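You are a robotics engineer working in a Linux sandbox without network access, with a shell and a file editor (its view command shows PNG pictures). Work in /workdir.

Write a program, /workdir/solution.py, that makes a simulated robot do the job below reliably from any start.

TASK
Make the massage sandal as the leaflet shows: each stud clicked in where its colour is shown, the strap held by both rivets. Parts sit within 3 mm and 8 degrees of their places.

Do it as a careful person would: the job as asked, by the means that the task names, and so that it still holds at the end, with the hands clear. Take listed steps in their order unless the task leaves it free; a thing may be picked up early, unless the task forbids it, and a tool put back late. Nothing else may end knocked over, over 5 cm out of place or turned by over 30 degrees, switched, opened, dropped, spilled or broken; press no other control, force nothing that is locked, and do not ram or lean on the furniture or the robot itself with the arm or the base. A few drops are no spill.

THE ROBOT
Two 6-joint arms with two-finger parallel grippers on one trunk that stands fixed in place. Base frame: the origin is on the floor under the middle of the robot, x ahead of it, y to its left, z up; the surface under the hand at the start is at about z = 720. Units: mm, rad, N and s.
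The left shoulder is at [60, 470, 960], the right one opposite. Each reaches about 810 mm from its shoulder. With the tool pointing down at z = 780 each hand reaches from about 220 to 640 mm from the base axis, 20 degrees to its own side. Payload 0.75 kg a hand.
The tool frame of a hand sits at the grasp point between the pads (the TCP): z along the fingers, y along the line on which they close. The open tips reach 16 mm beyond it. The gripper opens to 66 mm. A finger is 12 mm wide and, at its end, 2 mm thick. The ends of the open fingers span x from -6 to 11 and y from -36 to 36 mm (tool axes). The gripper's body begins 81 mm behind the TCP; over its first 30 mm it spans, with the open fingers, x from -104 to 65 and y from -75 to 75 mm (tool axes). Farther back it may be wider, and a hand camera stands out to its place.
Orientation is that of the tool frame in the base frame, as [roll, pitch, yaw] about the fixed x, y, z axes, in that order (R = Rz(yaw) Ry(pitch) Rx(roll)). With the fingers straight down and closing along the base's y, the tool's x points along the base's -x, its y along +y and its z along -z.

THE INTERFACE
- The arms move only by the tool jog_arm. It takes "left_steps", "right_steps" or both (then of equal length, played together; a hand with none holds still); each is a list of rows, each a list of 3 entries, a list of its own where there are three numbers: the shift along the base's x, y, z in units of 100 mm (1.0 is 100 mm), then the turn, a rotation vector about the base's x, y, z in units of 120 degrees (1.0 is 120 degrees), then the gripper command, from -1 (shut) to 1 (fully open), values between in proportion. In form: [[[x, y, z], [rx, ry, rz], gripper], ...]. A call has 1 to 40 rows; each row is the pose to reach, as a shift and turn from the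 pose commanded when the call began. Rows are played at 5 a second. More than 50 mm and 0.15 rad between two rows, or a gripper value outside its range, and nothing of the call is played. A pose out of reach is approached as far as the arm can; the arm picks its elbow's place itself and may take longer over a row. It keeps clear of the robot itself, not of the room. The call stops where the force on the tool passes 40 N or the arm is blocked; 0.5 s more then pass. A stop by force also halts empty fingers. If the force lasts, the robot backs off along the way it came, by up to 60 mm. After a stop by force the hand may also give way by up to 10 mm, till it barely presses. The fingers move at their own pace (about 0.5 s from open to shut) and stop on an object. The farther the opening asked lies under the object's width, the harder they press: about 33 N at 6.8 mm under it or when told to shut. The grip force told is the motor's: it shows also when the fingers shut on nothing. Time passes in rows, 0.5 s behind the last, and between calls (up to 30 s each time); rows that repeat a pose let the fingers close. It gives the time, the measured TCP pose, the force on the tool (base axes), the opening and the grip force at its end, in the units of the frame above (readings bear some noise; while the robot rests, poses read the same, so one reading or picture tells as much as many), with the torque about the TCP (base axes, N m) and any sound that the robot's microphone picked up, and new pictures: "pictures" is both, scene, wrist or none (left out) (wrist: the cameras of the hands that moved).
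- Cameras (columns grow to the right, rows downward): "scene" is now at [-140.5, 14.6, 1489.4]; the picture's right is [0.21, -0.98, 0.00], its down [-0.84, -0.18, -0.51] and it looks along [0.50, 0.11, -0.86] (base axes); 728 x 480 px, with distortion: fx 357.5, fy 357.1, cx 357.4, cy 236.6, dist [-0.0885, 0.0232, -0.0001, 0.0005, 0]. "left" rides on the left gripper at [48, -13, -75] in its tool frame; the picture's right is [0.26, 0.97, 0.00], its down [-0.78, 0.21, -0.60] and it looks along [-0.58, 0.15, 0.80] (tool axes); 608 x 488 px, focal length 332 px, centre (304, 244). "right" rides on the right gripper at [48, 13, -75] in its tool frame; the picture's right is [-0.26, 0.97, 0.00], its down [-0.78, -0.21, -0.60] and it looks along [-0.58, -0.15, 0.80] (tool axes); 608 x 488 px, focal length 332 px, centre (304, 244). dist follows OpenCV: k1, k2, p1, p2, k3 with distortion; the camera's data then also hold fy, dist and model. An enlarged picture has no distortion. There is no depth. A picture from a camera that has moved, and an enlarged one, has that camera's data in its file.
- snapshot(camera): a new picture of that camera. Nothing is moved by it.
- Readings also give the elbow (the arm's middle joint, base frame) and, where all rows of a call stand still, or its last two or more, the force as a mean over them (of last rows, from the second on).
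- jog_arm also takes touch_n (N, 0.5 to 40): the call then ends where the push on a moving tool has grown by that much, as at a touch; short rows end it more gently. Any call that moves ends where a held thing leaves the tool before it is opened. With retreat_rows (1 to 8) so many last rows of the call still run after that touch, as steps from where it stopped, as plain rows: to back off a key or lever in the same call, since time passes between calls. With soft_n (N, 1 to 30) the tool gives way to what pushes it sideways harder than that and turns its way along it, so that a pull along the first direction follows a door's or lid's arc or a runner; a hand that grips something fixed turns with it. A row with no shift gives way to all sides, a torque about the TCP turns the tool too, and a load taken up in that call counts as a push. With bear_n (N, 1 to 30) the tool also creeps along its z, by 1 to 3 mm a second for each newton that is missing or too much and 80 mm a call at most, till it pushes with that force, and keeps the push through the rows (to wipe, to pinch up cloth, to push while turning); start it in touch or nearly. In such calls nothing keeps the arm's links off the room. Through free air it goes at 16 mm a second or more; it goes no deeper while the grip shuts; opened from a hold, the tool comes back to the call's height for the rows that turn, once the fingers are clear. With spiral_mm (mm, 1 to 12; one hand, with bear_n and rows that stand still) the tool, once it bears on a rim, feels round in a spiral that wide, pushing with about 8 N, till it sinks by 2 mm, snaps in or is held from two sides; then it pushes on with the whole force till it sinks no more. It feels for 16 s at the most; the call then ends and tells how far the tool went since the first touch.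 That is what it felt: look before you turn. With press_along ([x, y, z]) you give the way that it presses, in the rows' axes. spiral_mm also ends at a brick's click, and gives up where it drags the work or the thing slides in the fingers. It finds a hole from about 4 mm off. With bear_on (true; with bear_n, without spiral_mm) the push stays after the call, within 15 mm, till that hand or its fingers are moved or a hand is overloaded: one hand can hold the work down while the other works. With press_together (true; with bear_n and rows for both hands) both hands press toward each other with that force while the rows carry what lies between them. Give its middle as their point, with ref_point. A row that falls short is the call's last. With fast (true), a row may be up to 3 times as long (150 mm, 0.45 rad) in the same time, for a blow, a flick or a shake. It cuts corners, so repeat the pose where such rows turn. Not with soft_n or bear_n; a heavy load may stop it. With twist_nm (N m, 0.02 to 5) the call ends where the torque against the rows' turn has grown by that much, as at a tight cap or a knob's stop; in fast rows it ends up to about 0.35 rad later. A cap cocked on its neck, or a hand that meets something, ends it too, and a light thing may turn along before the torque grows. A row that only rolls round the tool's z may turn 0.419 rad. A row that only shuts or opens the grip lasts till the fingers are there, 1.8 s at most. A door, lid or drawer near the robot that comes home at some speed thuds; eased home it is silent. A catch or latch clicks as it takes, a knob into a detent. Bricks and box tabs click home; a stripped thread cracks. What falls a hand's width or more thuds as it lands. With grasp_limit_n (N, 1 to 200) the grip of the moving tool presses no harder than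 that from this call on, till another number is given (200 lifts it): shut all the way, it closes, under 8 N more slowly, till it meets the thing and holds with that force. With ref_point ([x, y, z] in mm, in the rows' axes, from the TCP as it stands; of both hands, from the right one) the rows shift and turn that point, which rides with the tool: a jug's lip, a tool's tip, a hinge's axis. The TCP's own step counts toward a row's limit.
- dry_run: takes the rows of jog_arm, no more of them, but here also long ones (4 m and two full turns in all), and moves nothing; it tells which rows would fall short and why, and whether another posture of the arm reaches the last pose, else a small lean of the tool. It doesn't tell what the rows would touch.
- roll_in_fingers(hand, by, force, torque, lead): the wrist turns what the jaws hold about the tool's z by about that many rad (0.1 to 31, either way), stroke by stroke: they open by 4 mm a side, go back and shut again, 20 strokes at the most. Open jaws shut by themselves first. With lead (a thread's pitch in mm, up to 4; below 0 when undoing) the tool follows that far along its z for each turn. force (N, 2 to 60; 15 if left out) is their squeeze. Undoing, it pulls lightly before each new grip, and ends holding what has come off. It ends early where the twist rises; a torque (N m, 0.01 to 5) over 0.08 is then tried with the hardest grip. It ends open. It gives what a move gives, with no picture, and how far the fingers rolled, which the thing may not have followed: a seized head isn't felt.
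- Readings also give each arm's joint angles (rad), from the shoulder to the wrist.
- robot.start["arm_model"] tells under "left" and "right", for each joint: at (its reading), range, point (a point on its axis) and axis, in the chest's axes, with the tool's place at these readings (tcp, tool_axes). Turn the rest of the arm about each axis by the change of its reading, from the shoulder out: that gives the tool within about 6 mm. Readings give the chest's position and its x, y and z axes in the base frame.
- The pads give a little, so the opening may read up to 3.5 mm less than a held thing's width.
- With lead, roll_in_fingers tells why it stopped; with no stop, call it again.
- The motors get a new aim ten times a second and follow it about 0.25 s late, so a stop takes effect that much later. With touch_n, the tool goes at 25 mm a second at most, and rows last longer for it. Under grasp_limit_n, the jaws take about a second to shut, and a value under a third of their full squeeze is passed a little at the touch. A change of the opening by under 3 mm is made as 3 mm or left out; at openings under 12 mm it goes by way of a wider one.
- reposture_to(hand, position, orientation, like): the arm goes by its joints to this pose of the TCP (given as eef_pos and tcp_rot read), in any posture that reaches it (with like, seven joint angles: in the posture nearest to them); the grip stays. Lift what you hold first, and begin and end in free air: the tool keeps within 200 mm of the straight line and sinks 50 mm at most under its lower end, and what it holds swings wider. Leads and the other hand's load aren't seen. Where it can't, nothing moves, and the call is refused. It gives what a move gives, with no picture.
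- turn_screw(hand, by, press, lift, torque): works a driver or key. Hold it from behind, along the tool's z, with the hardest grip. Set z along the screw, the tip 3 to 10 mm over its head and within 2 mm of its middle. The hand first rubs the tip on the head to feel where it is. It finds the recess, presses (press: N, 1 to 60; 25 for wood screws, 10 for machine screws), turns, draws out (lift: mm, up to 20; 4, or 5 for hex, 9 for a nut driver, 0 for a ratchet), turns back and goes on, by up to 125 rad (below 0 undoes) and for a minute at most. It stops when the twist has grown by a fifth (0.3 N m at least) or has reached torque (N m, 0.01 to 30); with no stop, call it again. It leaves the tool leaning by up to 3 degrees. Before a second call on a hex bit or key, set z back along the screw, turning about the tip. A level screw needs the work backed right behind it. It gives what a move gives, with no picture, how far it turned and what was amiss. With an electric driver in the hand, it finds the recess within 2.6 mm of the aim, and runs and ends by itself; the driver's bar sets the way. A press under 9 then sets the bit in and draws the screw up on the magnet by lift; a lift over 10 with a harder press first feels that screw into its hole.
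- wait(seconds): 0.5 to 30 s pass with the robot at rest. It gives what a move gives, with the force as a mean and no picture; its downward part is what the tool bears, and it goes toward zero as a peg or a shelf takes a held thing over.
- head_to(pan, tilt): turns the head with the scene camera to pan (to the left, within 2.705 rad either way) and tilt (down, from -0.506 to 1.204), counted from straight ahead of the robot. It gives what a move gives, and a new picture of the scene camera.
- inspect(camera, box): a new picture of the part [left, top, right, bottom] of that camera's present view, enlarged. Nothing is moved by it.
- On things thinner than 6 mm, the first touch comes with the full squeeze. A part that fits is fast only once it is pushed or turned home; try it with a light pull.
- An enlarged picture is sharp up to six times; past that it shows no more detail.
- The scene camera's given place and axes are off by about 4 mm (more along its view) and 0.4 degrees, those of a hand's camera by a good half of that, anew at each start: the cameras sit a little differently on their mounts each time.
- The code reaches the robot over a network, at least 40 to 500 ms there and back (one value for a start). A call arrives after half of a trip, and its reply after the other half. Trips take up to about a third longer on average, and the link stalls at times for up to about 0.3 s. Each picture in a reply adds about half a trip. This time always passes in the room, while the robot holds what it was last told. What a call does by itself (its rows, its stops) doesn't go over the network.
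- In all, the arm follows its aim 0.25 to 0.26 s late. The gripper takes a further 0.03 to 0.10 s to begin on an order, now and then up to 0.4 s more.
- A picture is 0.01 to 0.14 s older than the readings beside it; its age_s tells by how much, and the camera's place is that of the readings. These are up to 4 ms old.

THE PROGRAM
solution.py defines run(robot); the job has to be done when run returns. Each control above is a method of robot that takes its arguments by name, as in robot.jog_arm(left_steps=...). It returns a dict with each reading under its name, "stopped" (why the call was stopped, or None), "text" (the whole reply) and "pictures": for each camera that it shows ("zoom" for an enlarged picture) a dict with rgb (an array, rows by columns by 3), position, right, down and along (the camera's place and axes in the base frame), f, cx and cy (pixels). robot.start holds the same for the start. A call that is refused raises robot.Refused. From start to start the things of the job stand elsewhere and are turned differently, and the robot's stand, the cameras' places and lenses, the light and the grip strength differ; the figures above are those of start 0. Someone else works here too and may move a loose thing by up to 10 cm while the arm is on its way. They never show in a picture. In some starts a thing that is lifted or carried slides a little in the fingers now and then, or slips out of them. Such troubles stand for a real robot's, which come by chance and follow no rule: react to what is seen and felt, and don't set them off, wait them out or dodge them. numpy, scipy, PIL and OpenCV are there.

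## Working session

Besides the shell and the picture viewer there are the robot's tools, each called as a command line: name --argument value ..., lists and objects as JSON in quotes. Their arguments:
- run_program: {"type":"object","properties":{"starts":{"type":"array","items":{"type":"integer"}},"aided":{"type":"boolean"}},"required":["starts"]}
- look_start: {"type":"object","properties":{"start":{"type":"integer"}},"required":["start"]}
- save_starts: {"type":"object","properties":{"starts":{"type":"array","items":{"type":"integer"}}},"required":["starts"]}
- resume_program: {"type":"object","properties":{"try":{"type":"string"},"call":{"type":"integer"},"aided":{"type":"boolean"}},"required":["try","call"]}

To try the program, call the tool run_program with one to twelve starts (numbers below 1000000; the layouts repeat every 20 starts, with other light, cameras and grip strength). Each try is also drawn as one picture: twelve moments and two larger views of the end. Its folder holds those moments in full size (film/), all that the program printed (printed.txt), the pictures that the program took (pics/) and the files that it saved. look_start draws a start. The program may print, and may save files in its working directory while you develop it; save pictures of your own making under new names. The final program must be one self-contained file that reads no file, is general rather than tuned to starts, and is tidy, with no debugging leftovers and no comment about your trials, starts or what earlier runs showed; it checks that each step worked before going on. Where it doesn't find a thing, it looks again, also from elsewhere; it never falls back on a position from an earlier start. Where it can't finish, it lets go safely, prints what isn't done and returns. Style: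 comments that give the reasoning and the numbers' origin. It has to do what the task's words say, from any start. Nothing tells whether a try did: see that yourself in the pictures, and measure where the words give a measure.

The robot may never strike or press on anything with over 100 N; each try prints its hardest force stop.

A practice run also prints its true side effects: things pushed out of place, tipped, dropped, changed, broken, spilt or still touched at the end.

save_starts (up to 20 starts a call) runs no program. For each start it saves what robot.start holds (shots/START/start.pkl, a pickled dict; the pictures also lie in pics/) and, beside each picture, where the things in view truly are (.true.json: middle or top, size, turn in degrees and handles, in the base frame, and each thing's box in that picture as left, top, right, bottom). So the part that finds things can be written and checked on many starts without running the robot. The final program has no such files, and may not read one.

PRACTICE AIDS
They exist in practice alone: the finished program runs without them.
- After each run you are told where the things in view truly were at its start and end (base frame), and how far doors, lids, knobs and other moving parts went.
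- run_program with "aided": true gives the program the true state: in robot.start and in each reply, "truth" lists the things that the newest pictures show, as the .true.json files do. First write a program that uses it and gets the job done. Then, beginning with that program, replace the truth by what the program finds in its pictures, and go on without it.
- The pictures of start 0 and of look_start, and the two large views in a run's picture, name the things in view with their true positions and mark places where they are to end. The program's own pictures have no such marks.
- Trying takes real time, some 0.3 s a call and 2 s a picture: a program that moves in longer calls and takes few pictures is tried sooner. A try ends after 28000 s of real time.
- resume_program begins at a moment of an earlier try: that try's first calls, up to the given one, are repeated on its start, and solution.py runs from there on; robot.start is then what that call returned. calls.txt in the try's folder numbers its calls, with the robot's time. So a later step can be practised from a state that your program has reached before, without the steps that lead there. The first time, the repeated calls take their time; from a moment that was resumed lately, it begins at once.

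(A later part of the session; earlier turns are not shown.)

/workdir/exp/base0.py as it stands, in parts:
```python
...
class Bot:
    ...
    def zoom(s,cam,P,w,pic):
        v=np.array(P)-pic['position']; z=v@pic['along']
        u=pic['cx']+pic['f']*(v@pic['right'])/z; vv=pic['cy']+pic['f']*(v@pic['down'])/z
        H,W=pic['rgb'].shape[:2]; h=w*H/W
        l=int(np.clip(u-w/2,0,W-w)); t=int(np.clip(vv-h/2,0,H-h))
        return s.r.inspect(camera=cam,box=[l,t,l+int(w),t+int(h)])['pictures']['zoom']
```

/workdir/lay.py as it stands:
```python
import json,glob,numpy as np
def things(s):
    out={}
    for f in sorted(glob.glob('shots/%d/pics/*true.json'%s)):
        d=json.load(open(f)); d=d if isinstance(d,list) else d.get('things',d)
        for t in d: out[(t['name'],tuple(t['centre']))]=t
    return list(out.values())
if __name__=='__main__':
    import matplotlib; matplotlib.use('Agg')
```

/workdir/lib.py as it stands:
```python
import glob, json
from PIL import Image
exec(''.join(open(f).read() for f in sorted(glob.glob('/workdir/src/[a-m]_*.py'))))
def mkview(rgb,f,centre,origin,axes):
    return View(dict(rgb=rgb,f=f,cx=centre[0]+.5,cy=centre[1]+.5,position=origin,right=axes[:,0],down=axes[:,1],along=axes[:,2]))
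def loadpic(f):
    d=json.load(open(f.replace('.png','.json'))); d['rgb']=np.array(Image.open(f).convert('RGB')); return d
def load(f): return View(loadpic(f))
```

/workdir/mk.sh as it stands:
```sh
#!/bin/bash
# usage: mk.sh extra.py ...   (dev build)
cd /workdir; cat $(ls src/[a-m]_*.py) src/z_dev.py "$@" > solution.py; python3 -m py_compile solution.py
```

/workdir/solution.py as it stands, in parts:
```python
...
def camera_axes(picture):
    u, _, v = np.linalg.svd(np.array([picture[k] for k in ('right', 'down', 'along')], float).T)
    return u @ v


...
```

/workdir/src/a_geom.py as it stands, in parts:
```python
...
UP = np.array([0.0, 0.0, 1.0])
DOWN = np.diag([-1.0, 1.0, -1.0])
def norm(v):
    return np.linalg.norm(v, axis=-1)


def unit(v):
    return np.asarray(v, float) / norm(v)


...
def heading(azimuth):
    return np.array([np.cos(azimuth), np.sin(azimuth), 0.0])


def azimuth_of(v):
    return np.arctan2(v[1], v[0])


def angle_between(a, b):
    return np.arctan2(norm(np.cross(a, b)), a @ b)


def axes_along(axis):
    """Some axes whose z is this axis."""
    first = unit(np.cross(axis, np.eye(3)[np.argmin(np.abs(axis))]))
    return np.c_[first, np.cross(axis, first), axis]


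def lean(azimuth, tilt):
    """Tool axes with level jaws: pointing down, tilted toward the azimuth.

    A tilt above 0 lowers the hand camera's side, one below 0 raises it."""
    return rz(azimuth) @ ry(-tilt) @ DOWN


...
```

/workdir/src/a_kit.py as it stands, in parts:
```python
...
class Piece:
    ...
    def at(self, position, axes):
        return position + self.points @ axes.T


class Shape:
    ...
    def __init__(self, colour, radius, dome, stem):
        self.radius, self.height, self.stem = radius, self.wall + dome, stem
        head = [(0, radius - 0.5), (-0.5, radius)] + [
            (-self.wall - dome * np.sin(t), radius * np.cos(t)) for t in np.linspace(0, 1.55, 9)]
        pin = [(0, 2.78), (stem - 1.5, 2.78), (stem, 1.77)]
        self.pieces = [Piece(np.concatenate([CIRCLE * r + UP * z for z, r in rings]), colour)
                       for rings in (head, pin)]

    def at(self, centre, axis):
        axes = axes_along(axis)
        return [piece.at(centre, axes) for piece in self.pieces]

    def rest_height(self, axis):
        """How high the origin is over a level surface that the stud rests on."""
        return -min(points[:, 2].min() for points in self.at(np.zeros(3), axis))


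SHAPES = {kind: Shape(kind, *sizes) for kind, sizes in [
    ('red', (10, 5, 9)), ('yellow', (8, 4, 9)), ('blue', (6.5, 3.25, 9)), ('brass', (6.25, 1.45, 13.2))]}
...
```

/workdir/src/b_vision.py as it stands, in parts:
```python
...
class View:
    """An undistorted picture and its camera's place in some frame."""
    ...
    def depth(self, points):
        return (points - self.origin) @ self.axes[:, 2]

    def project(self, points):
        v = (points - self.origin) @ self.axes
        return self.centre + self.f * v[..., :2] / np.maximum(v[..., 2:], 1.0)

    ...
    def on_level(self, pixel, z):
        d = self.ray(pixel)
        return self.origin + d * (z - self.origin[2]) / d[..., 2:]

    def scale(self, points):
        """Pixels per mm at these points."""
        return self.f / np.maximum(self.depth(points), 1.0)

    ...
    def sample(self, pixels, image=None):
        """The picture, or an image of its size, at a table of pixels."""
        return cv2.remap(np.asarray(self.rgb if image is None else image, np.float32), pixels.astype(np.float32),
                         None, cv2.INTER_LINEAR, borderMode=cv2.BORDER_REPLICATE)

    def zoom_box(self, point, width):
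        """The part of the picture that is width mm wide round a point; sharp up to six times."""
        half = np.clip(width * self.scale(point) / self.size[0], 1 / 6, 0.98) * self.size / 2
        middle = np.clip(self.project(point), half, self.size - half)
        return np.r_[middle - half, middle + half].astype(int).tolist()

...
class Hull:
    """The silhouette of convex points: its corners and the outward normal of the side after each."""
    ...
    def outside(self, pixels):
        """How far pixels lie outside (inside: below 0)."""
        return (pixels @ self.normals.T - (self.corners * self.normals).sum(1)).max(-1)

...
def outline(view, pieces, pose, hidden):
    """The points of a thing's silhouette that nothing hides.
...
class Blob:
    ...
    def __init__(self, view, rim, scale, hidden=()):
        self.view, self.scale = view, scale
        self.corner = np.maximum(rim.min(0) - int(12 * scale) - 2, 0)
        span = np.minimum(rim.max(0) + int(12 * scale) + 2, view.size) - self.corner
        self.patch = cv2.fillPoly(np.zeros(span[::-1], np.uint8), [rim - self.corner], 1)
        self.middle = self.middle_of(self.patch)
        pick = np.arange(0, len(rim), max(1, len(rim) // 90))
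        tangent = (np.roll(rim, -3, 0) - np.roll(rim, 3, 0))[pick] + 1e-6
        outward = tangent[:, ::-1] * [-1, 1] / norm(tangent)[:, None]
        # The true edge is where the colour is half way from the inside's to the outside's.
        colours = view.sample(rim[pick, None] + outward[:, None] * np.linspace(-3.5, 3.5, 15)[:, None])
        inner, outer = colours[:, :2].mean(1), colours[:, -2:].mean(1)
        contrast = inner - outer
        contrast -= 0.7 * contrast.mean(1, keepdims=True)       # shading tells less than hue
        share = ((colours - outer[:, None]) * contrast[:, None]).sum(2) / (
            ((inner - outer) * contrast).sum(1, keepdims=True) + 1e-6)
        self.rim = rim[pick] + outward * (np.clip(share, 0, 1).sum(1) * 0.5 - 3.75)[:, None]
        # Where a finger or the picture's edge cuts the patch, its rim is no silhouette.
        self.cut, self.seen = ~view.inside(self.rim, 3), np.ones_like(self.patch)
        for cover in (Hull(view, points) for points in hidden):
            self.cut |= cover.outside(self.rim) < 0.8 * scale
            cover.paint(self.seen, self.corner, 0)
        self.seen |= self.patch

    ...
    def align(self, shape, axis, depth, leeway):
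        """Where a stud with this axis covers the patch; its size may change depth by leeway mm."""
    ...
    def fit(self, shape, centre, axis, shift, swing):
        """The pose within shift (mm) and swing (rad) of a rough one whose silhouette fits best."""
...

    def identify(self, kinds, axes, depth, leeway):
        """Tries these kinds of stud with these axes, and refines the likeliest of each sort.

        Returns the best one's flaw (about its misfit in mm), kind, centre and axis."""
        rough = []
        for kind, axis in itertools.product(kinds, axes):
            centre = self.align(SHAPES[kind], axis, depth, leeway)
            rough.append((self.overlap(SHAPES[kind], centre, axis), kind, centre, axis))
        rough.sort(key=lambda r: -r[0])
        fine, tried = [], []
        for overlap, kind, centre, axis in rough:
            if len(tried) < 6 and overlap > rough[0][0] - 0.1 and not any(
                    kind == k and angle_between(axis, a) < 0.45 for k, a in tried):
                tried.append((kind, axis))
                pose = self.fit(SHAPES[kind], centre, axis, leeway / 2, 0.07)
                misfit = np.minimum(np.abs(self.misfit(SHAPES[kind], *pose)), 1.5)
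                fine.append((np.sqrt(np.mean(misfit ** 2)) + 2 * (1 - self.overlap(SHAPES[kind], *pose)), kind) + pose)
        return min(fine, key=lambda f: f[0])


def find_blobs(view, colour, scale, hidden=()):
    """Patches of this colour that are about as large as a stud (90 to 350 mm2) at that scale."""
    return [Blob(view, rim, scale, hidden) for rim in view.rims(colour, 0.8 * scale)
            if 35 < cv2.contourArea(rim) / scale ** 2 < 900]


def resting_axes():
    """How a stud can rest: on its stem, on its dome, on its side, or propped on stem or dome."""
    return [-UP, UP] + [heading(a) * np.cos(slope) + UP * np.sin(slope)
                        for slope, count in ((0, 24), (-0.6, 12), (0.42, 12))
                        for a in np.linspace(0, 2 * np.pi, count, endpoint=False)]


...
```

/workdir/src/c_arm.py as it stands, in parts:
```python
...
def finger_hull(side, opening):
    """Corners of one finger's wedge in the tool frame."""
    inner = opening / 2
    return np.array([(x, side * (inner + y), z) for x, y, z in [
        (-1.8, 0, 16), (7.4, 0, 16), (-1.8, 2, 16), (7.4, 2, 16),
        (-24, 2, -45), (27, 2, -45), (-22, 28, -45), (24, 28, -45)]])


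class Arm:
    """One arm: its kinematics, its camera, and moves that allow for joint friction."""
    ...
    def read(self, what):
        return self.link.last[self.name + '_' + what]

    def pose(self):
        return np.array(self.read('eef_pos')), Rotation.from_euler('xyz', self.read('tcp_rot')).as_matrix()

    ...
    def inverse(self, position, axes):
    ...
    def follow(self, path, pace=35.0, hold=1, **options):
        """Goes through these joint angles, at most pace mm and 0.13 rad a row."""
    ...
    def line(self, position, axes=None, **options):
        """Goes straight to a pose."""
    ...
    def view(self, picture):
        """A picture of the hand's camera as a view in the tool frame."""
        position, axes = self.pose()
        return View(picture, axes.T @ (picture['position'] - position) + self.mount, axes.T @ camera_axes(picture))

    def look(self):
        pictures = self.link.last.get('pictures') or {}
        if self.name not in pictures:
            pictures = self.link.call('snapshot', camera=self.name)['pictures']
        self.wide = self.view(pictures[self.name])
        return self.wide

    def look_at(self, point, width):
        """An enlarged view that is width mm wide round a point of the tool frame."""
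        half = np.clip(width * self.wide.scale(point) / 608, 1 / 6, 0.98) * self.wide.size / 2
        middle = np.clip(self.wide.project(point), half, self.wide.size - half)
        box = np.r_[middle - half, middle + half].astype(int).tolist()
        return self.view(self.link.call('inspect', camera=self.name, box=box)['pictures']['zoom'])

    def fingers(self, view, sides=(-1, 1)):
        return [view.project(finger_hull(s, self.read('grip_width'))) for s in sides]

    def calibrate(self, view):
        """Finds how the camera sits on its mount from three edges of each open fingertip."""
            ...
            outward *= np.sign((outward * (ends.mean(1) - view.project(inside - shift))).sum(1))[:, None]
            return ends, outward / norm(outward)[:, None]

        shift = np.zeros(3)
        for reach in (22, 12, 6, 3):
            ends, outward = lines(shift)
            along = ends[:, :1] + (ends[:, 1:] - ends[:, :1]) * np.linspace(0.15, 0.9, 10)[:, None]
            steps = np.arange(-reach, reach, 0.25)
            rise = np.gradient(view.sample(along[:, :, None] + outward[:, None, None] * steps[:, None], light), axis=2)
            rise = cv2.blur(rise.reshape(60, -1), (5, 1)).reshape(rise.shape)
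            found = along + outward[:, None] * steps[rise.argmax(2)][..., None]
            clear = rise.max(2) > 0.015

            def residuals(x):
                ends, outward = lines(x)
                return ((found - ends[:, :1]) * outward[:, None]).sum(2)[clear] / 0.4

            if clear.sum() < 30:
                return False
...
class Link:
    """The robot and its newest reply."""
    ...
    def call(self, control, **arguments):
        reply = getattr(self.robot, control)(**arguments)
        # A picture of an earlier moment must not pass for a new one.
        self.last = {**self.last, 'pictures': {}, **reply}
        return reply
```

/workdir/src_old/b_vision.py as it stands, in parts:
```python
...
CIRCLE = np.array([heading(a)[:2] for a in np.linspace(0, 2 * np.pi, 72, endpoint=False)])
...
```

View /workdir/v/a.png

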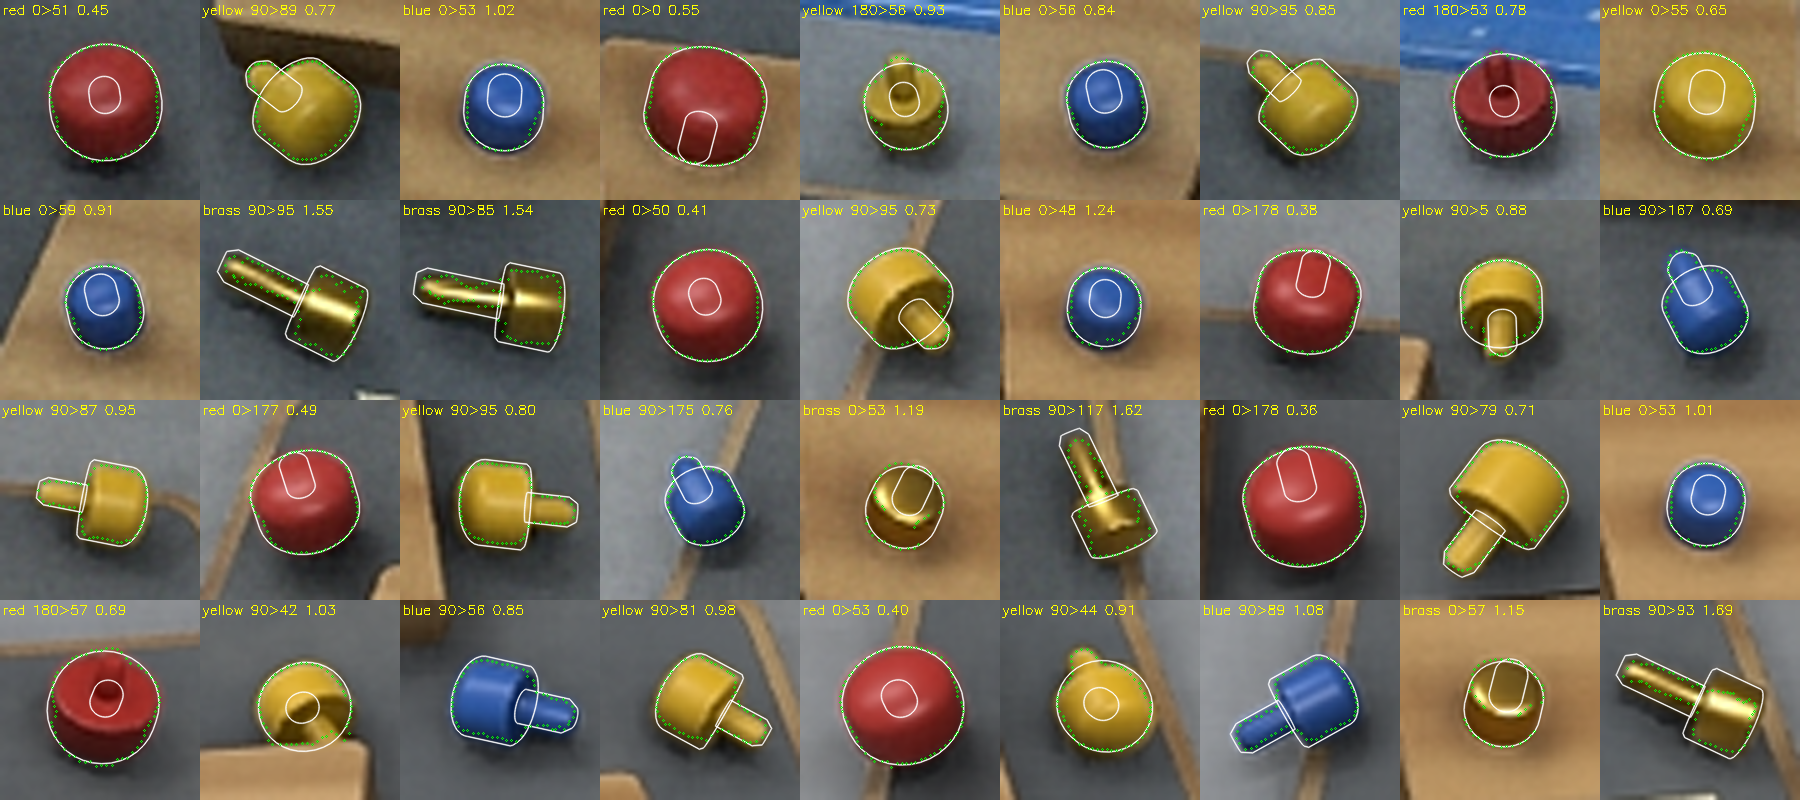

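```bash
cd /workdir; python3 - <<'E'
s=open('src/c_arm.py').read()
s=s.replace('''        position, axes = self.pose()
        return View(picture, axes.T @ (picture['position'] - position) + self.mount, axes.T @ camera_axes(picture))
''','''        view = View(picture, *self.pose())
        view.origin += self.mount
        return view
''').replace('''        half = np.clip(width * self.wide.scale(point) / 608, 1 / 6, 0.98) * self.wide.size / 2
        middle = np.clip(self.wide.project(point), half, self.wide.size - half)
        box = np.r_[middle - half, middle + half].astype(int).tolist()
        return self.view(self.link.call('inspect', camera=self.name, box=box)['pictures']['zoom'])
''','''        reply = self.link.call('inspect', camera=self.name, box=self.wide.zoom_box(point, width))
        return self.view(reply['pictures']['zoom'])
''').replace('''    def fingers(self, view, sides=(-1, 1)):
        return [view.project(finger_hull(s, self.read('grip_width'))) for s in sides]
''','''    def fingers(self, sides=(-1, 1)):
        return [finger_hull(s, self.read('grip_width')) for s in sides]
''').replace('''            rise = np.gradient(view.sample(along[:, :, None] + outward[:, None, None] * steps[:, None], light), axis=2)
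            rise = cv2.blur(rise.reshape(60, -1), (5, 1)).reshape(rise.shape)
''','''            pixels = along[:, :, None] + outward[:, None, None] * steps[:, None]
            rise = np.gradient(view.sample(pixels.reshape(60, -1, 2), light), axis=1)
            rise = cv2.blur(rise, (5, 1)).reshape(6, 10, -1)
''')
open('src/c_arm.py','w').write(s)
E
cat > exp/e13.py <<'E'
def run(robot):
    link = Link(robot); L, A = Arm(link, 'left'), Arm(link, 'right')
    log('calib', A.calibrate(A.look()), A.mount, L.calibrate(L.look()), L.mount)
    for arm in (L, A): arm.line(np.array([300., 560 * arm.side, 1000]))
    T = link.call('head_to', pan=0, tilt=.8)['truth']; out = []
    for arm in (L, A):
        arm.grip = 0.3
        for t in T:
            c = np.array(t['centre'])
            if not ('stud' in t['name'] or 'rivet' in t['name']): continue
            d = [norm((c - a.shoulder)[:2]) for a in (L, A)]
            if (d[0] < d[1]) != (arm is L): continue
            r = c - arm.shoulder; az = azimuth_of(r); dist = norm(r[:2])
            R = lean(az + np.pi, 0.15) if dist < 450 else lean(az, -0.1)
            P = c + UP * 100 - heading(az) * max(0, dist - 555)
            if dist >= 450: P = P + heading(az) * 0
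            arm.follow([arm.inverse(P, R)])
            P, R = arm.pose(); v = arm.look_at(R.T @ (c - P), 90)
            out.append((t, arm.name, P, R, arm.read('grip_width'), v.rgb.astype(np.uint8), v.f, v.centre, v.origin, v.axes))
        arm.line(arm.pose()[0] + UP * 60); arm.follow([arm.inverse(np.array([300., 560 * arm.side, 1000]), DOWN)])
    pickle.dump(out, open('shots.pkl', 'wb'))
E
cat > src/z_dev.py <<'E'


# ---- development only
import pickle, time
LOG = open('log.txt', 'w')
def fmt(x):
    if isinstance(x, np.ndarray): return np.round(x.astype(float), 1 if np.abs(x).max(initial=0) > 3 else 2).tolist()
    if isinstance(x, (float, np.floating)): return round(float(x), 2)
    return x
def log(*a): print(*[fmt(x) for x in a], file=LOG, flush=True)
COUNT = [0]
def dump(tag, view, hulls=(), dots=()):
    COUNT[0] += 1
    im = np.ascontiguousarray(view.rgb[..., ::-1].astype(np.uint8))
    for p in hulls:
        if view.depth(p).min() > 5: cv2.polylines(im, [np.int32(Hull(view, p).corners * 16)], True, (255, 255, 255), 1, cv2.LINE_AA, 4)
    for d in dots: cv2.circle(im, tuple(np.int32(np.array(d[:2]) * 16).tolist()), int(16 * (d[2] if len(d) > 2 else 1.5)), (255, 0, 255), 1, cv2.LINE_AA, 4)
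    for es, gs in getattr(view, 'traced', {}).values():
        for e, g in zip(es, gs): cv2.circle(im, tuple(np.int32(e * 16).tolist()), 16, (0, 255, 0) if g else (0, 0, 255), -1, cv2.LINE_AA, 4)
    cv2.putText(im, '%d %s' % (COUNT[0], tag), (4, 16), 0, .55, (0, 255, 255), 1, cv2.LINE_AA)
    cv2.imwrite('d%03d_%s.jpg' % (COUNT[0], tag.split()[0]), im); log('    d%d' % COUNT[0], tag)
def state(arm, tag):
    r = arm.link.last; P, R = arm.pose()
    txt = [l for l in r.get('text', '').split('\n') if l and not l.startswith(('left', 'right', 'chest', 'head', 't:', 'the right tool went', 'the left tool went', 'stops so far'))]
    log('  [%s]' % tag, r['t'], P, 'F', arm.read('force'), 'w', arm.read('grip_width'), (r.get('stopped') or '')[:90], ' | '.join(txt)[:120])
def truth(link, name, near):
    T = [t for t in link.last.get('truth', []) if name in t['name']]
    if T:
        t = min(T, key=lambda t: norm(np.array(t['centre']) - near)); return t['centre'], t['yaw'], t['tilt']
E
./mk.sh exp/e13.py
```

```text
(no output)
```

run_program --starts '[20,25,28,35,37,39]' --aided true

```text
start 20: the program crashed; ended at 43 s after 15 calls; force stops 0; side effects: none; picture: runs/019_start20/film.png
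truly, at the start (base frame, mm): wooden sandal sole middle [501.0, 1.0, 742.0], turned -9.0 degrees; black sandal strap middle [410.0, 233.0, 763.0], turned -158.0 degrees; large red massage stud middle [504.0, 251.0, 741.0], turned -87.0 degrees; medium yellow massage stud middle [391.0, 359.0, 738.0], turned -119.0 degrees; small blue massage stud middle [470.0, -110.0, 746.0], turned -90.0 degrees; large red massage stud middle [520.0, -110.0, 747.0], turned -90.0 degrees; medium yellow massage stud middle [623.0, 327.0, 730.0], turned -3.0 degrees; small blue massage stud middle [420.0, 310.0, 746.0], turned -90.0 degrees; medium yellow massage stud middle [579.0, -147.0, 738.0], turned -137.0 degrees; large red massage stud middle [638.0, 398.0, 731.0], turned 86.0 degrees; medium yellow massage stud middle [470.0, -160.0, 746.0], turned -90.0 degrees; small blue massage stud middle [470.0, 360.0, 746.0], turned -90.0 degrees; brass rivet middle [361.0, -122.0, 736.0], turned 69.0 degrees; brass rivet middle [380.0, -173.0, 736.0], turned 88.0 degrees; grey work board middle [460.0, 100.0, 732.0], turned -90.0 degrees
truly, at the end (base frame, mm): wooden sandal sole middle [501.0, 1.0, 742.0], turned -9.0 degrees; black sandal strap middle [410.0, 233.0, 763.0], turned -158.0 degrees; large red massage stud middle [504.0, 251.0, 741.0], turned -87.0 degrees; medium yellow massage stud middle [391.0, 359.0, 738.0], turned -119.0 degrees; large red massage stud middle [520.0, -110.0, 747.0], turned -90.0 degrees; medium yellow massage stud middle [623.0, 327.0, 730.0], turned -3.0 degrees; small blue massage stud middle [420.0, 310.0, 746.0], turned -90.0 degrees; medium yellow massage stud middle [579.0, -147.0, 738.0], turned -137.0 degrees; large red massage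 stud middle [638.0, 398.0, 731.0], turned 86.0 degrees; medium yellow massage stud middle [470.0, -160.0, 746.0], turned -90.0 degrees; small blue massage stud middle [470.0, 360.0, 746.0], turned -90.0 degrees; brass rivet middle [361.0, -122.0, 736.0], turned 69.0 degrees; brass rivet middle [380.0, -173.0, 736.0], turned 88.0 degrees; grey work board middle [460.0, 100.0, 732.0], turned -90.0 degrees; pale blue toothbrush middle [765.0, 391.0, 727.0], turned 95.0 degrees; black right sandal middle [766.0, 559.0, 760.0], turned 136.0 degrees
Traceback (most recent call last):
  File "solution.py", line 807, in run
    arm.line(arm.pose()[0] + UP * 60); arm.follow([arm.inverse(np.array([300., 560 * arm.side, 1000]), DOWN)])
    ~~~~~~~~^^^^^^^^^^^^^^^^^^^^^^^^^
  File "solution.py", line 680, in line
    raise Failed('the %s arm cannot go that way' % self.name)
<run_path>.Failed: the left arm cannot go that way

start 25: the program ran to its end; ended at 64 s after 31 calls; force stops 0; side effects: none; picture: runs/019_start25/film.png
truly, at the start (base frame, mm): wooden sandal sole middle [596.0, -133.0, 742.0], turned 70.0 degrees; black sandal strap middle [392.0, -39.0, 763.0], turned -19.0 degrees; large red massage stud middle [472.0, 100.0, 747.0], turned -91.0 degrees; medium yellow massage stud middle [362.0, 169.0, 738.0], turned -58.0 degrees; small blue massage stud middle [468.0, -320.0, 746.0], turned -91.0 degrees; large red massage stud middle [588.0, -321.0, 740.0], turned 89.0 degrees; medium yellow massage stud middle [528.0, 66.0, 738.0], turned 10.0 degrees; small blue massage stud middle [359.0, 132.0, 736.0], turned -90.0 degrees; medium yellow massage stud middle [507.0, -397.0, 737.0], turned -20.0 degrees; large red massage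 stud middle [549.0, 193.0, 741.0], turned 79.0 degrees; medium yellow massage stud middle [454.0, -409.0, 738.0], turned -19.0 degrees; small blue massage stud middle [478.0, 197.0, 736.0], turned 51.0 degrees; brass rivet middle [357.0, -322.0, 736.0], turned -74.0 degrees; brass rivet middle [363.0, -390.0, 736.0], turned -69.0 degrees; grey work board middle [460.0, -110.0, 732.0], turned -91.0 degrees
truly, at the end (base frame, mm): wooden sandal sole middle [596.0, -133.0, 742.0], turned 70.0 degrees; black sandal strap middle [392.0, -39.0, 763.0], turned -19.0 degrees; large red massage stud middle [472.0, 100.0, 747.0], turned -91.0 degrees; medium yellow massage stud middle [362.0, 169.0, 738.0], turned -58.0 degrees; small blue massage stud middle [468.0, -320.0, 746.0], turned -91.0 degrees; large red massage stud middle [588.0, -321.0, 740.0], turned 89.0 degrees; medium yellow massage stud middle [528.0, 66.0, 738.0], turned 10.0 degrees; small blue massage stud middle [359.0, 132.0, 736.0], turned -90.0 degrees; medium yellow massage stud middle [507.0, -397.0, 737.0], turned -20.0 degrees; large red massage stud middle [549.0, 193.0, 741.0], turned 79.0 degrees; medium yellow massage stud middle [454.0, -409.0, 738.0], turned -19.0 degrees; small blue massage stud middle [478.0, 197.0, 736.0], turned 51.0 degrees; brass rivet middle [357.0, -322.0, 736.0], turned -74.0 degrees; brass rivet middle [363.0, -390.0, 736.0], turned -69.0 degrees; cream brush cup middle [660.0, -470.0, 768.0], turned -90.0 degrees; steel dish for used swabs middle [650.0, -600.0, 729.0], turned -2.0 degrees

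start 28: the program crashed; ended at 34 s after 15 calls; force stops 0; side effects: none; picture: runs/019_start28/film.png
truly, at the start (base frame, mm): wooden sandal sole middle [522.0, -50.0, 742.0], turned -90.0 degrees; black sandal strap middle [400.0, -64.0, 763.0], turned -178.0 degrees; large red massage stud middle [493.0, 123.0, 741.0], turned -145.0 degrees; medium yellow massage stud middle [335.0, 192.0, 738.0], turned 60.0 degrees; small blue massage stud middle [470.0, -260.0, 746.0], turned -90.0 degrees; large red massage stud middle [572.0, -306.0, 741.0], turned 166.0 degrees; medium yellow massage stud middle [549.0, 154.0, 738.0], turned -62.0 degrees; small blue massage stud middle [385.0, 129.0, 736.0], turned -19.0 degrees; medium yellow massage stud middle [557.0, -349.0, 738.0], turned -47.0 degrees; large red massage stud middle [529.0, 260.0, 741.0], turned 2.0 degrees; medium yellow massage stud middle [495.0, -352.0, 738.0], turned -87.0 degrees; small blue massage stud middle [439.0, 269.0, 736.0], turned 31.0 degrees; brass rivet middle [420.0, -260.0, 743.0], turned -90.0 degrees; brass rivet middle [366.0, -352.0, 736.0], turned -34.0 degrees; grey work board middle [460.0, -50.0, 732.0], turned -90.0 degrees
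truly, at the end (base frame, mm): wooden sandal sole middle [522.0, -50.0, 742.0], turned -90.0 degrees; black sandal strap middle [400.0, -64.0, 763.0], turned -178.0 degrees; large red massage stud middle [493.0, 123.0, 741.0], turned -145.0 degrees; medium yellow massage stud middle [335.0, 192.0, 738.0], turned 60.0 degrees; large red massage stud middle [572.0, -306.0, 741.0], turned 166.0 degrees; medium yellow massage stud middle [549.0, 154.0, 738.0], turned -62.0 degrees; small blue massage stud middle [385.0, 129.0, 736.0], turned -19.0 degrees; medium yellow massage stud middle [557.0, -349.0, 738.0], turned -47.0 degrees; large red massage stud middle [575.0, 214.0, 740.0], turned 45.0 degrees; medium yellow massage stud middle [495.0, -352.0, 738.0], turned -87.0 degrees; small blue massage stud middle [439.0, 269.0, 736.0], turned 31.0 degrees; brass rivet middle [420.0, -260.0, 743.0], turned -90.0 degrees; brass rivet middle [366.0, -352.0, 736.0], turned -34.0 degrees; grey work board middle [460.0, -50.0, 732.0], turned -90.0 degrees; pale blue toothbrush middle [765.0, 241.0, 727.0], turned 95.0 degrees; black right sandal middle [766.0, 409.0, 760.0], turned 136.0 degrees
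Traceback (most recent call last):
  File "solution.py", line 807, in run
    arm.line(arm.pose()[0] + UP * 60); arm.follow([arm.inverse(np.array([300., 560 * arm.side, 1000]), DOWN)])
    ~~~~~~~~^^^^^^^^^^^^^^^^^^^^^^^^^
  File "solution.py", line 680, in line
    raise Failed('the %s arm cannot go that way' % self.name)
<run_path>.Failed: the left arm cannot go that way

start 35: the program crashed; ended at 36 s after 15 calls; force stops 0; side effects: none; picture: runs/019_start35/film.png
truly, at the start (base frame, mm): wooden sandal sole middle [534.0, -66.0, 742.0], turned -46.0 degrees; black sandal strap middle [321.0, -84.0, 763.0], turned -109.0 degrees; large red massage stud middle [420.0, 160.0, 747.0], turned -90.0 degrees; medium yellow massage stud middle [356.0, 256.0, 738.0], turned 58.0 degrees; small blue massage stud middle [420.0, -260.0, 746.0], turned -90.0 degrees; large red massage stud middle [498.0, -270.0, 741.0], turned -166.0 degrees; medium yellow massage stud middle [526.0, 161.0, 738.0], turned 36.0 degrees; small blue massage stud middle [325.0, 94.0, 736.0], turned 59.0 degrees; medium yellow massage stud middle [443.0, -367.0, 738.0], turned 63.0 degrees; large red massage stud middle [467.0, 281.0, 731.0], turned 54.0 degrees; medium yellow massage stud middle [385.0, -340.0, 738.0], turned -120.0 degrees; small blue massage stud middle [394.0, 251.0, 736.0], turned 41.0 degrees; brass rivet middle [338.0, -296.0, 736.0], turned 98.0 degrees; brass rivet middle [292.0, -368.0, 736.0], turned -61.0 degrees; grey work board middle [410.0, -50.0, 732.0], turned -90.0 degrees
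truly, at the end (base frame, mm): wooden sandal sole middle [534.0, -66.0, 742.0], turned -46.0 degrees; black sandal strap middle [321.0, -84.0, 763.0], turned -109.0 degrees; large red massage stud middle [420.0, 160.0, 747.0], turned -90.0 degrees; medium yellow massage stud middle [356.0, 256.0, 738.0], turned 58.0 degrees; small blue massage stud middle [420.0, -260.0, 746.0], turned -90.0 degrees; large red massage stud middle [498.0, -270.0, 741.0], turned -166.0 degrees; medium yellow massage stud middle [526.0, 161.0, 738.0], turned 36.0 degrees; small blue massage stud middle [325.0, 94.0, 736.0], turned 59.0 degrees; medium yellow massage stud middle [443.0, -367.0, 738.0], turned 63.0 degrees; large red massage stud middle [467.0, 281.0, 731.0], turned 54.0 degrees; medium yellow massage stud middle [385.0, -340.0, 738.0], turned -120.0 degrees; small blue massage stud middle [394.0, 251.0, 736.0], turned 41.0 degrees; brass rivet middle [338.0, -296.0, 736.0], turned 98.0 degrees; brass rivet middle [292.0, -368.0, 736.0], turned -61.0 degrees; pale blue toothbrush middle [715.0, 241.0, 727.0], turned 95.0 degrees; black right sandal middle [716.0, 409.0, 760.0], turned 136.0 degrees
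Traceback (most recent call last):
  File "solution.py", line 807, in run
    arm.line(arm.pose()[0] + UP * 60); arm.follow([arm.inverse(np.array([300., 560 * arm.side, 1000]), DOWN)])
    ~~~~~~~~^^^^^^^^^^^^^^^^^^^^^^^^^
  File "solution.py", line 680, in line
    raise Failed('the %s arm cannot go that way' % self.name)
<run_path>.Failed: the left arm cannot go that way

start 37: the program crashed; ended at 43 s after 15 calls; force stops 0; side effects: none; picture: runs/019_start37/film.png
truly, at the start (base frame, mm): wooden sandal sole middle [531.0, 32.0, 742.0], turned -71.0 degrees; black sandal strap middle [344.0, -5.0, 763.0], turned -85.0 degrees; large red massage stud middle [403.0, 157.0, 741.0], turned 63.0 degrees; medium yellow massage stud middle [323.0, 268.0, 738.0], turned 65.0 degrees; small blue massage stud middle [420.0, -210.0, 746.0], turned -90.0 degrees; large red massage stud middle [470.0, -210.0, 747.0], turned -90.0 degrees; medium yellow massage stud middle [470.0, 210.0, 746.0], turned -90.0 degrees; small blue massage stud middle [370.0, 210.0, 746.0], turned -90.0 degrees; medium yellow massage stud middle [550.0, -232.0, 738.0], turned -48.0 degrees; large red massage stud middle [526.0, 276.0, 741.0], turned -26.0 degrees; medium yellow massage stud middle [423.0, -286.0, 740.0], turned -27.0 degrees; small blue massage stud middle [420.0, 260.0, 746.0], turned -90.0 degrees; brass rivet middle [347.0, -184.0, 736.0], turned -75.0 degrees; brass rivet middle [355.0, -307.0, 736.0], turned 52.0 degrees; grey work board middle [410.0, 0.0, 732.0], turned -90.0 degrees
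truly, at the end (base frame, mm): wooden sandal sole middle [531.0, 32.0, 742.0], turned -71.0 degrees; black sandal strap middle [344.0, -5.0, 763.0], turned -85.0 degrees; large red massage stud middle [403.0, 157.0, 741.0], turned 63.0 degrees; medium yellow massage stud middle [323.0, 268.0, 738.0], turned 65.0 degrees; small blue massage stud middle [420.0, -210.0, 746.0], turned -90.0 degrees; large red massage stud middle [470.0, -210.0, 747.0], turned -90.0 degrees; medium yellow massage stud middle [470.0, 210.0, 746.0], turned -90.0 degrees; small blue massage stud middle [370.0, 210.0, 746.0], turned -90.0 degrees; medium yellow massage stud middle [550.0, -232.0, 738.0], turned -48.0 degrees; large red massage stud middle [526.0, 276.0, 741.0], turned -26.0 degrees; medium yellow massage stud middle [423.0, -286.0, 740.0], turned -27.0 degrees; small blue massage stud middle [420.0, 260.0, 746.0], turned -90.0 degrees; brass rivet middle [347.0, -184.0, 736.0], turned -75.0 degrees; brass rivet middle [355.0, -307.0, 736.0], turned 52.0 degrees; grey work board middle [410.0, 0.0, 732.0], turned -90.0 degrees; pale blue toothbrush middle [715.0, 291.0, 727.0], turned 95.0 degrees
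Traceback (most recent call last):
  File "solution.py", line 807, in run
    arm.line(arm.pose()[0] + UP * 60); arm.follow([arm.inverse(np.array([300., 560 * arm.side, 1000]), DOWN)])
    ~~~~~~~~^^^^^^^^^^^^^^^^^^^^^^^^^
  File "solution.py", line 680, in line
    raise Failed('the %s arm cannot go that way' % self.name)
<run_path>.Failed: the left arm cannot go that way

start 39: the program crashed; ended at 47 s after 15 calls; force stops 0; side effects: none; picture: runs/019_start39/film.png
truly, at the start (base frame, mm): wooden sandal sole middle [501.0, -11.0, 742.0], turned -105.0 degrees; black sandal strap middle [287.0, -15.0, 760.0], turned -54.0 degrees; large red massage stud middle [389.0, 153.0, 741.0], turned 43.0 degrees; medium yellow massage stud middle [313.0, 269.0, 738.0], turned -33.0 degrees; small blue massage stud middle [415.0, -213.0, 746.0], turned -90.0 degrees; large red massage stud middle [465.0, -213.0, 747.0], turned -90.0 degrees; medium yellow massage stud middle [504.0, 221.0, 738.0], turned 43.0 degrees; small blue massage stud middle [318.0, 144.0, 736.0], turned -103.0 degrees; medium yellow massage stud middle [542.0, -307.0, 738.0], turned 58.0 degrees; large red massage stud middle [469.0, 257.0, 747.0], turned -90.0 degrees; medium yellow massage stud middle [386.0, -307.0, 738.0], turned 21.0 degrees; small blue massage stud middle [420.0, 288.0, 736.0], turned 49.0 degrees; brass rivet middle [335.0, -242.0, 736.0], turned 49.0 degrees; brass rivet middle [365.0, -262.0, 743.0], turned -90.0 degrees; grey work board middle [407.0, -3.0, 732.0], turned -90.0 degrees; pale blue toothbrush middle [715.0, 291.0, 727.0], turned 95.0 degrees
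truly, at the end (base frame, mm): wooden sandal sole middle [501.0, -11.0, 742.0], turned -105.0 degrees; black sandal strap middle [287.0, -15.0, 760.0], turned -54.0 degrees; large red massage stud middle [389.0, 153.0, 741.0], turned 43.0 degrees; medium yellow massage stud middle [313.0, 269.0, 738.0], turned -33.0 degrees; small blue massage stud middle [415.0, -213.0, 746.0], turned -90.0 degrees; large red massage stud middle [465.0, -213.0, 747.0], turned -90.0 degrees; medium yellow massage stud middle [504.0, 221.0, 738.0], turned 43.0 degrees; small blue massage stud middle [318.0, 144.0, 736.0], turned -103.0 degrees; medium yellow massage stud middle [542.0, -307.0, 738.0], turned 58.0 degrees; large red massage stud middle [469.0, 257.0, 747.0], turned -90.0 degrees; medium yellow massage stud middle [386.0, -307.0, 738.0], turned 21.0 degrees; small blue massage stud middle [420.0, 288.0, 736.0], turned 49.0 degrees; brass rivet middle [335.0, -242.0, 736.0], turned 49.0 degrees; brass rivet middle [365.0, -262.0, 743.0], turned -90.0 degrees; grey work board middle [407.0, -3.0, 732.0], turned -90.0 degrees; pale blue toothbrush middle [715.0, 291.0, 727.0], turned 95.0 degrees
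Traceback (most recent call last):
  File "solution.py", line 807, in run
    arm.line(arm.pose()[0] + UP * 60); arm.follow([arm.inverse(np.array([300., 560 * arm.side, 1000]), DOWN)])
    ~~~~~~~~^^^^^^^^^^^^^^^^^^^^^^^^^
  File "solution.py", line 680, in line
    raise Failed('the %s arm cannot go that way' % self.name)
<run_path>.Failed: the left arm cannot go that way
```

```bash
cd /workdir; python3 - <<'E'
s=open('src/b_vision.py').read()
old=s[s.index("    def identify(self"):s.index("def find_blobs")]
new='''    def shading(self, shape, centre, axis):
        """How badly light from above explains the patch's brightness, as a share of its mean.

        This tells a dome from an underside with its stem, which look alike in outline."""
        view, axes = self.view, axes_along(axis)
        points, normals = centre + shape.skin @ axes.T, shape.normals @ axes.T
        pixels, sight = view.project(points), unit(view.origin - centre)
        head, pin = (Hull(view, p).outside(pixels) for p in shape.at(centre, axis))
        covered = (pin < 0) & ~shape.on_pin if axis @ sight > 0 else (head < 0) & shape.on_pin
        weight = np.maximum(normals @ sight - 0.15, 0) * shape.areas * ~covered * (np.minimum(head, pin) < -0.3 * self.scale)
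        light = view.sample(pixels[None], self.light)[0]
        weight *= view.sample(pixels[None] - self.corner, self.seen)[0] > 0.5
        terms = np.c_[np.ones(len(light)), normals @ self.up]
        factors = np.linalg.lstsq(terms * weight[:, None] ** 0.5, light * weight ** 0.5, rcond=None)[0]
        model = terms @ factors if factors[1] > 0 else np.average(light, weights=weight + 1e-9)
        return np.average(np.abs(light - model), weights=weight + 1e-9) / np.average(light, weights=weight + 1e-9)

    def identify(self, kind, axes, depth, leeway):
        """Tries a stud with these axes, and refines the likeliest of each sort.

        Returns the best one's flaw (about its misfit in mm), centre and axis."""
        shape, fine, tried = SHAPES[kind], [], []
        rough = [(self.align(shape, axis, depth, leeway), axis) for axis in axes]
        rough = sorted(((self.overlap(shape, *pose), pose) for pose in rough), key=lambda r: -r[0])
        for k, (overlap, (centre, axis)) in enumerate(rough):
            upright = abs(axis @ self.up) > 0.95
            if overlap > rough[0][0] - 0.12 and (upright or len(tried) < 5) and not any(
                    angle_between(axis, a) < 0.4 for a in tried):
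                tried.append(axis)
                pose = self.fit(shape, centre, axis, leeway / 2, 0.04)
                misfit = np.minimum(np.abs(self.misfit(shape, *pose)), 1.5)
                fine.append((np.sqrt(np.mean(misfit ** 2)), self.overlap(shape, *pose), self.shading(shape, *pose)) + pose)
        return fine


'''
s=s.replace(old,new)
s=s.replace("        self.view, self.scale = view, scale\n        self.corner = np.maximum","        self.view, self.scale, self.up = view, scale, UP\n        self.light = view.rgb.max(2)\n        self.corner = np.maximum")
open('src/b_vision.py','w').write(s)
s=open('src/a_kit.py').read()
s=s.replace('''                       for rings in (head, pin)]
''','''                       for rings in (head, pin)]
        # The surface as rings of points about 1 mm apart, with their normals and areas.
        corners = np.array(head[::-1] + pin + [(stem, 0)])
        rings = np.array([np.r_[a + (b - a) * share, (b - a) / count] for a, b in zip(corners, corners[1:])
                          for count in [int(norm(b - a)) + 1] for share in (np.arange(count) + 0.5) / count])
        self.skin = np.concatenate([CIRCLE * r + UP * z for z, r, _, _ in rings])
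        self.normals = np.concatenate([(CIRCLE * dz - UP * dr) / np.hypot(dz, dr) for _, _, dz, dr in rings])
        self.areas = np.repeat(rings[:, 1] * norm(rings[:, 2:]), len(CIRCLE))
        self.on_pin = self.skin[:, 2] > 0
''')
open('src/a_kit.py','w').write(s)
E
cat > t_id3.py <<'E'
from lib import *
from lay import things
import re
ims=[]
for r in sorted(glob.glob('runs/019_*')):
    s=int(r[-2:])%20; T=[t for t in things(s) if 'stud' in t['name'] or 'rivet' in t['name']]
    for f in sorted(glob.glob(r+'/pics/*zoom.png')):
        v=load(f); g=v.on_level(v.size/2,738); t=min(T,key=lambda t:norm(np.array(t['centre'])[:2]-g[:2]))
        kind=[k for k in SHAPES if k in t['name']][0]; c=np.array(t['centre'])
        B=find_blobs(v,kind,v.scale(c))
        if not B: print(f,'none',kind); continue
        b=min(B,key=lambda b:norm(b.middle-v.project(c)))
        F=b.identify(kind,resting_axes(),v.depth(c),20)
        F.sort(key=lambda f:f[0]+2*(1-f[1])+4*f[2])
        px=b.light[b.corner[1]:,b.corner[0]:][:b.patch.shape[0],:b.patch.shape[1]][b.patch>0]
        print(len(ims),kind,t['tilt'],'gloss %.2f'%(np.median(px)/np.percentile(px,95)),' | '.join('%d %.2f %.2f %.3f'%(np.degrees(np.arccos(-f[4][2])),*f[:3]) for f in F[:3]))
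        ce,a=F[0][3:]
        o=np.clip(np.int32(b.middle)-110,0,v.size-220); im=v.rgb[o[1]:o[1]+220,o[0]:o[0]+220,::-1].astype(np.uint8).copy()
        for p in SHAPES[kind].at(ce,a): cv2.polylines(im,[np.int32((Hull(v,p).corners-o)*16)],True,(255,255,255),1,cv2.LINE_AA,4)
        for p in b.rim: cv2.circle(im,tuple(np.int32(p-o).tolist()),1,(0,255,0))
        cv2.putText(im,'%d %s %d>%d'%(len(ims),kind,t['tilt'],np.degrees(np.arccos(-a[2]))),(2,14),0,.45,(0,255,255)); ims.append(im)
while len(ims)%9: ims.append(ims[0]*0)
cv2.imwrite('v/a.png',np.vstack([np.hstack(ims[k:k+9]) for k in range(0,len(ims),9)]))
E
python3 t_id3.py
```

```text
0 red 0 gloss 0.91 2 0.05 0.99 0.026 | 178 0.05 0.99 0.081 | 47 0.21 0.97 0.060
1 yellow 90 gloss 0.80 92 0.32 0.96 0.081 | 72 0.39 0.94 0.145
2 yellow 180 gloss 0.89 160 0.18 0.97 0.094 | 19 0.18 0.97 0.115 | 49 0.21 0.96 0.111
3 blue 0 gloss 0.87 18 0.25 0.96 0.047 | 36 0.32 0.93 0.064 | 161 0.25 0.96 0.101
4 red 180 gloss 0.92 166 0.22 0.97 0.074 | 14 0.22 0.97 0.105 | 50 0.22 0.97 0.108
5 blue 0 gloss 0.88 14 0.29 0.94 0.041 | 43 0.31 0.93 0.066 | 36 0.36 0.92 0.063
6 red 0 gloss 0.90 1 0.06 0.98 0.043 | 178 0.06 0.98 0.067 | 46 0.20 0.97 0.059
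7 yellow 90 gloss 0.87 101 0.09 0.97 0.046 | 90 0.09 0.97 0.054 | 104 0.13 0.97 0.051
8 yellow 90 gloss 0.81 90 0.07 0.98 0.079 | 55 0.10 0.97 0.189
9 blue 90 gloss 0.81 90 0.07 0.98 0.073 | 95 0.13 0.97 0.082 | 69 0.10 0.97 0.127
10 red 0 gloss 0.89 1 0.03 0.99 0.037 | 177 0.04 0.99 0.083 | 46 0.19 0.97 0.069
11 blue 90 gloss 0.82 90 0.09 0.98 0.069 | 115 0.13 0.97 0.098 | 75 0.38 0.93 0.110
12 blue 0 gloss 0.88 18 0.14 0.96 0.058 | 36 0.22 0.95 0.051 | 161 0.14 0.96 0.086
13 red 90 gloss 0.83 90 0.06 0.99 0.081 | 115 0.12 0.97 0.124
14 yellow 56 gloss 0.88 55 0.05 0.98 0.048 | 55 0.07 0.98 0.048 | 10 0.33 0.95 0.071
15 yellow 90 gloss 0.89 85 0.11 0.97 0.038
runs/019_start25/pics/035_zoom.png none brass
16 brass 90 gloss 0.45 89 0.22 0.94 0.240 | 37 0.35 0.92 0.284
17 red 0 gloss 0.89 3 0.04 0.99 0.047 | 176 0.04 0.99 0.097 | 46 0.19 0.97 0.079
18 yellow 90 gloss 0.87 92 0.09 0.98 0.043 | 95 0.13 0.97 0.041 | 50 0.80 0.85 0.090
19 yellow 90 gloss 0.82 95 0.26 0.95 0.097 | 99 0.22 0.95 0.114 | 60 0.22 0.95 0.200
20 blue 90 gloss 0.86 92 0.07 0.98 0.051
21 red 0 gloss 0.89 4 0.06 0.99 0.044 | 175 0.06 0.99 0.092 | 45 0.21 0.97 0.069
22 blue 90 gloss 0.84 90 0.06 0.97 0.070 | 122 0.12 0.96 0.135
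23 red 0 gloss 0.88 1 0.09 0.98 0.068 | 178 0.08 0.98 0.092 | 47 0.21 0.97 0.076
24 yellow 90 gloss 0.86 89 0.09 0.97 0.100 | 94 0.19 0.96 0.127 | 50 0.14 0.96 0.204
25 yellow 90 gloss 0.87 90 0.07 0.97 0.089 | 110 0.11 0.97 0.107
26 blue 90 gloss 0.81 90 0.20 0.98 0.128 | 96 0.27 0.97 0.144 | 65 0.24 0.97 0.184
27 red 170 gloss 0.92 165 0.34 0.97 0.087 | 14 0.35 0.97 0.119 | 65 0.36 0.96 0.127
28 blue 90 gloss 0.81 90 0.39 0.95 0.157 | 99 0.49 0.91 0.195 | 54 0.41 0.93 0.257
29 red 0 gloss 0.89 1 0.04 0.99 0.034 | 179 0.04 0.99 0.095 | 47 0.18 0.97 0.074
30 yellow 90 gloss 0.84 90 0.14 0.98 0.043 | 128 0.32 0.94 0.146 | 48 0.82 0.85 0.102
31 yellow 0 gloss 0.92 0 0.04 0.98 0.027 | 179 0.03 0.98 0.071 | 49 0.21 0.96 0.051
32 blue 0 gloss 0.89 17 0.24 0.96 0.051 | 38 0.27 0.93 0.061 | 162 0.24 0.96 0.098
33 red 0 gloss 0.90 0 0.04 0.99 0.037 | 179 0.05 0.99 0.088 | 46 0.20 0.97 0.067
34 blue 0 gloss 0.89 17 0.27 0.95 0.051 | 36 0.26 0.94 0.059 | 41 0.27 0.93 0.058
35 red 0 gloss 0.82 1 0.04 0.99 0.102 | 178 0.05 0.99 0.146 | 47 0.17 0.97 0.115
36 yellow 90 gloss 0.85 91 0.12 0.97 0.104 | 94 0.15 0.97 0.102
37 yellow 90 gloss 0.83 89 0.08 0.97 0.112 | 108 0.12 0.97 0.124
38 blue 90 gloss 0.82 90 0.04 0.98 0.115 | 54 0.10 0.97 0.168
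39 red 0 gloss 0.86 7 0.09 0.99 0.079 | 51 0.20 0.97 0.069 | 172 0.09 0.99 0.115
40 blue 90 gloss 0.78 92 0.17 0.97 0.134
```

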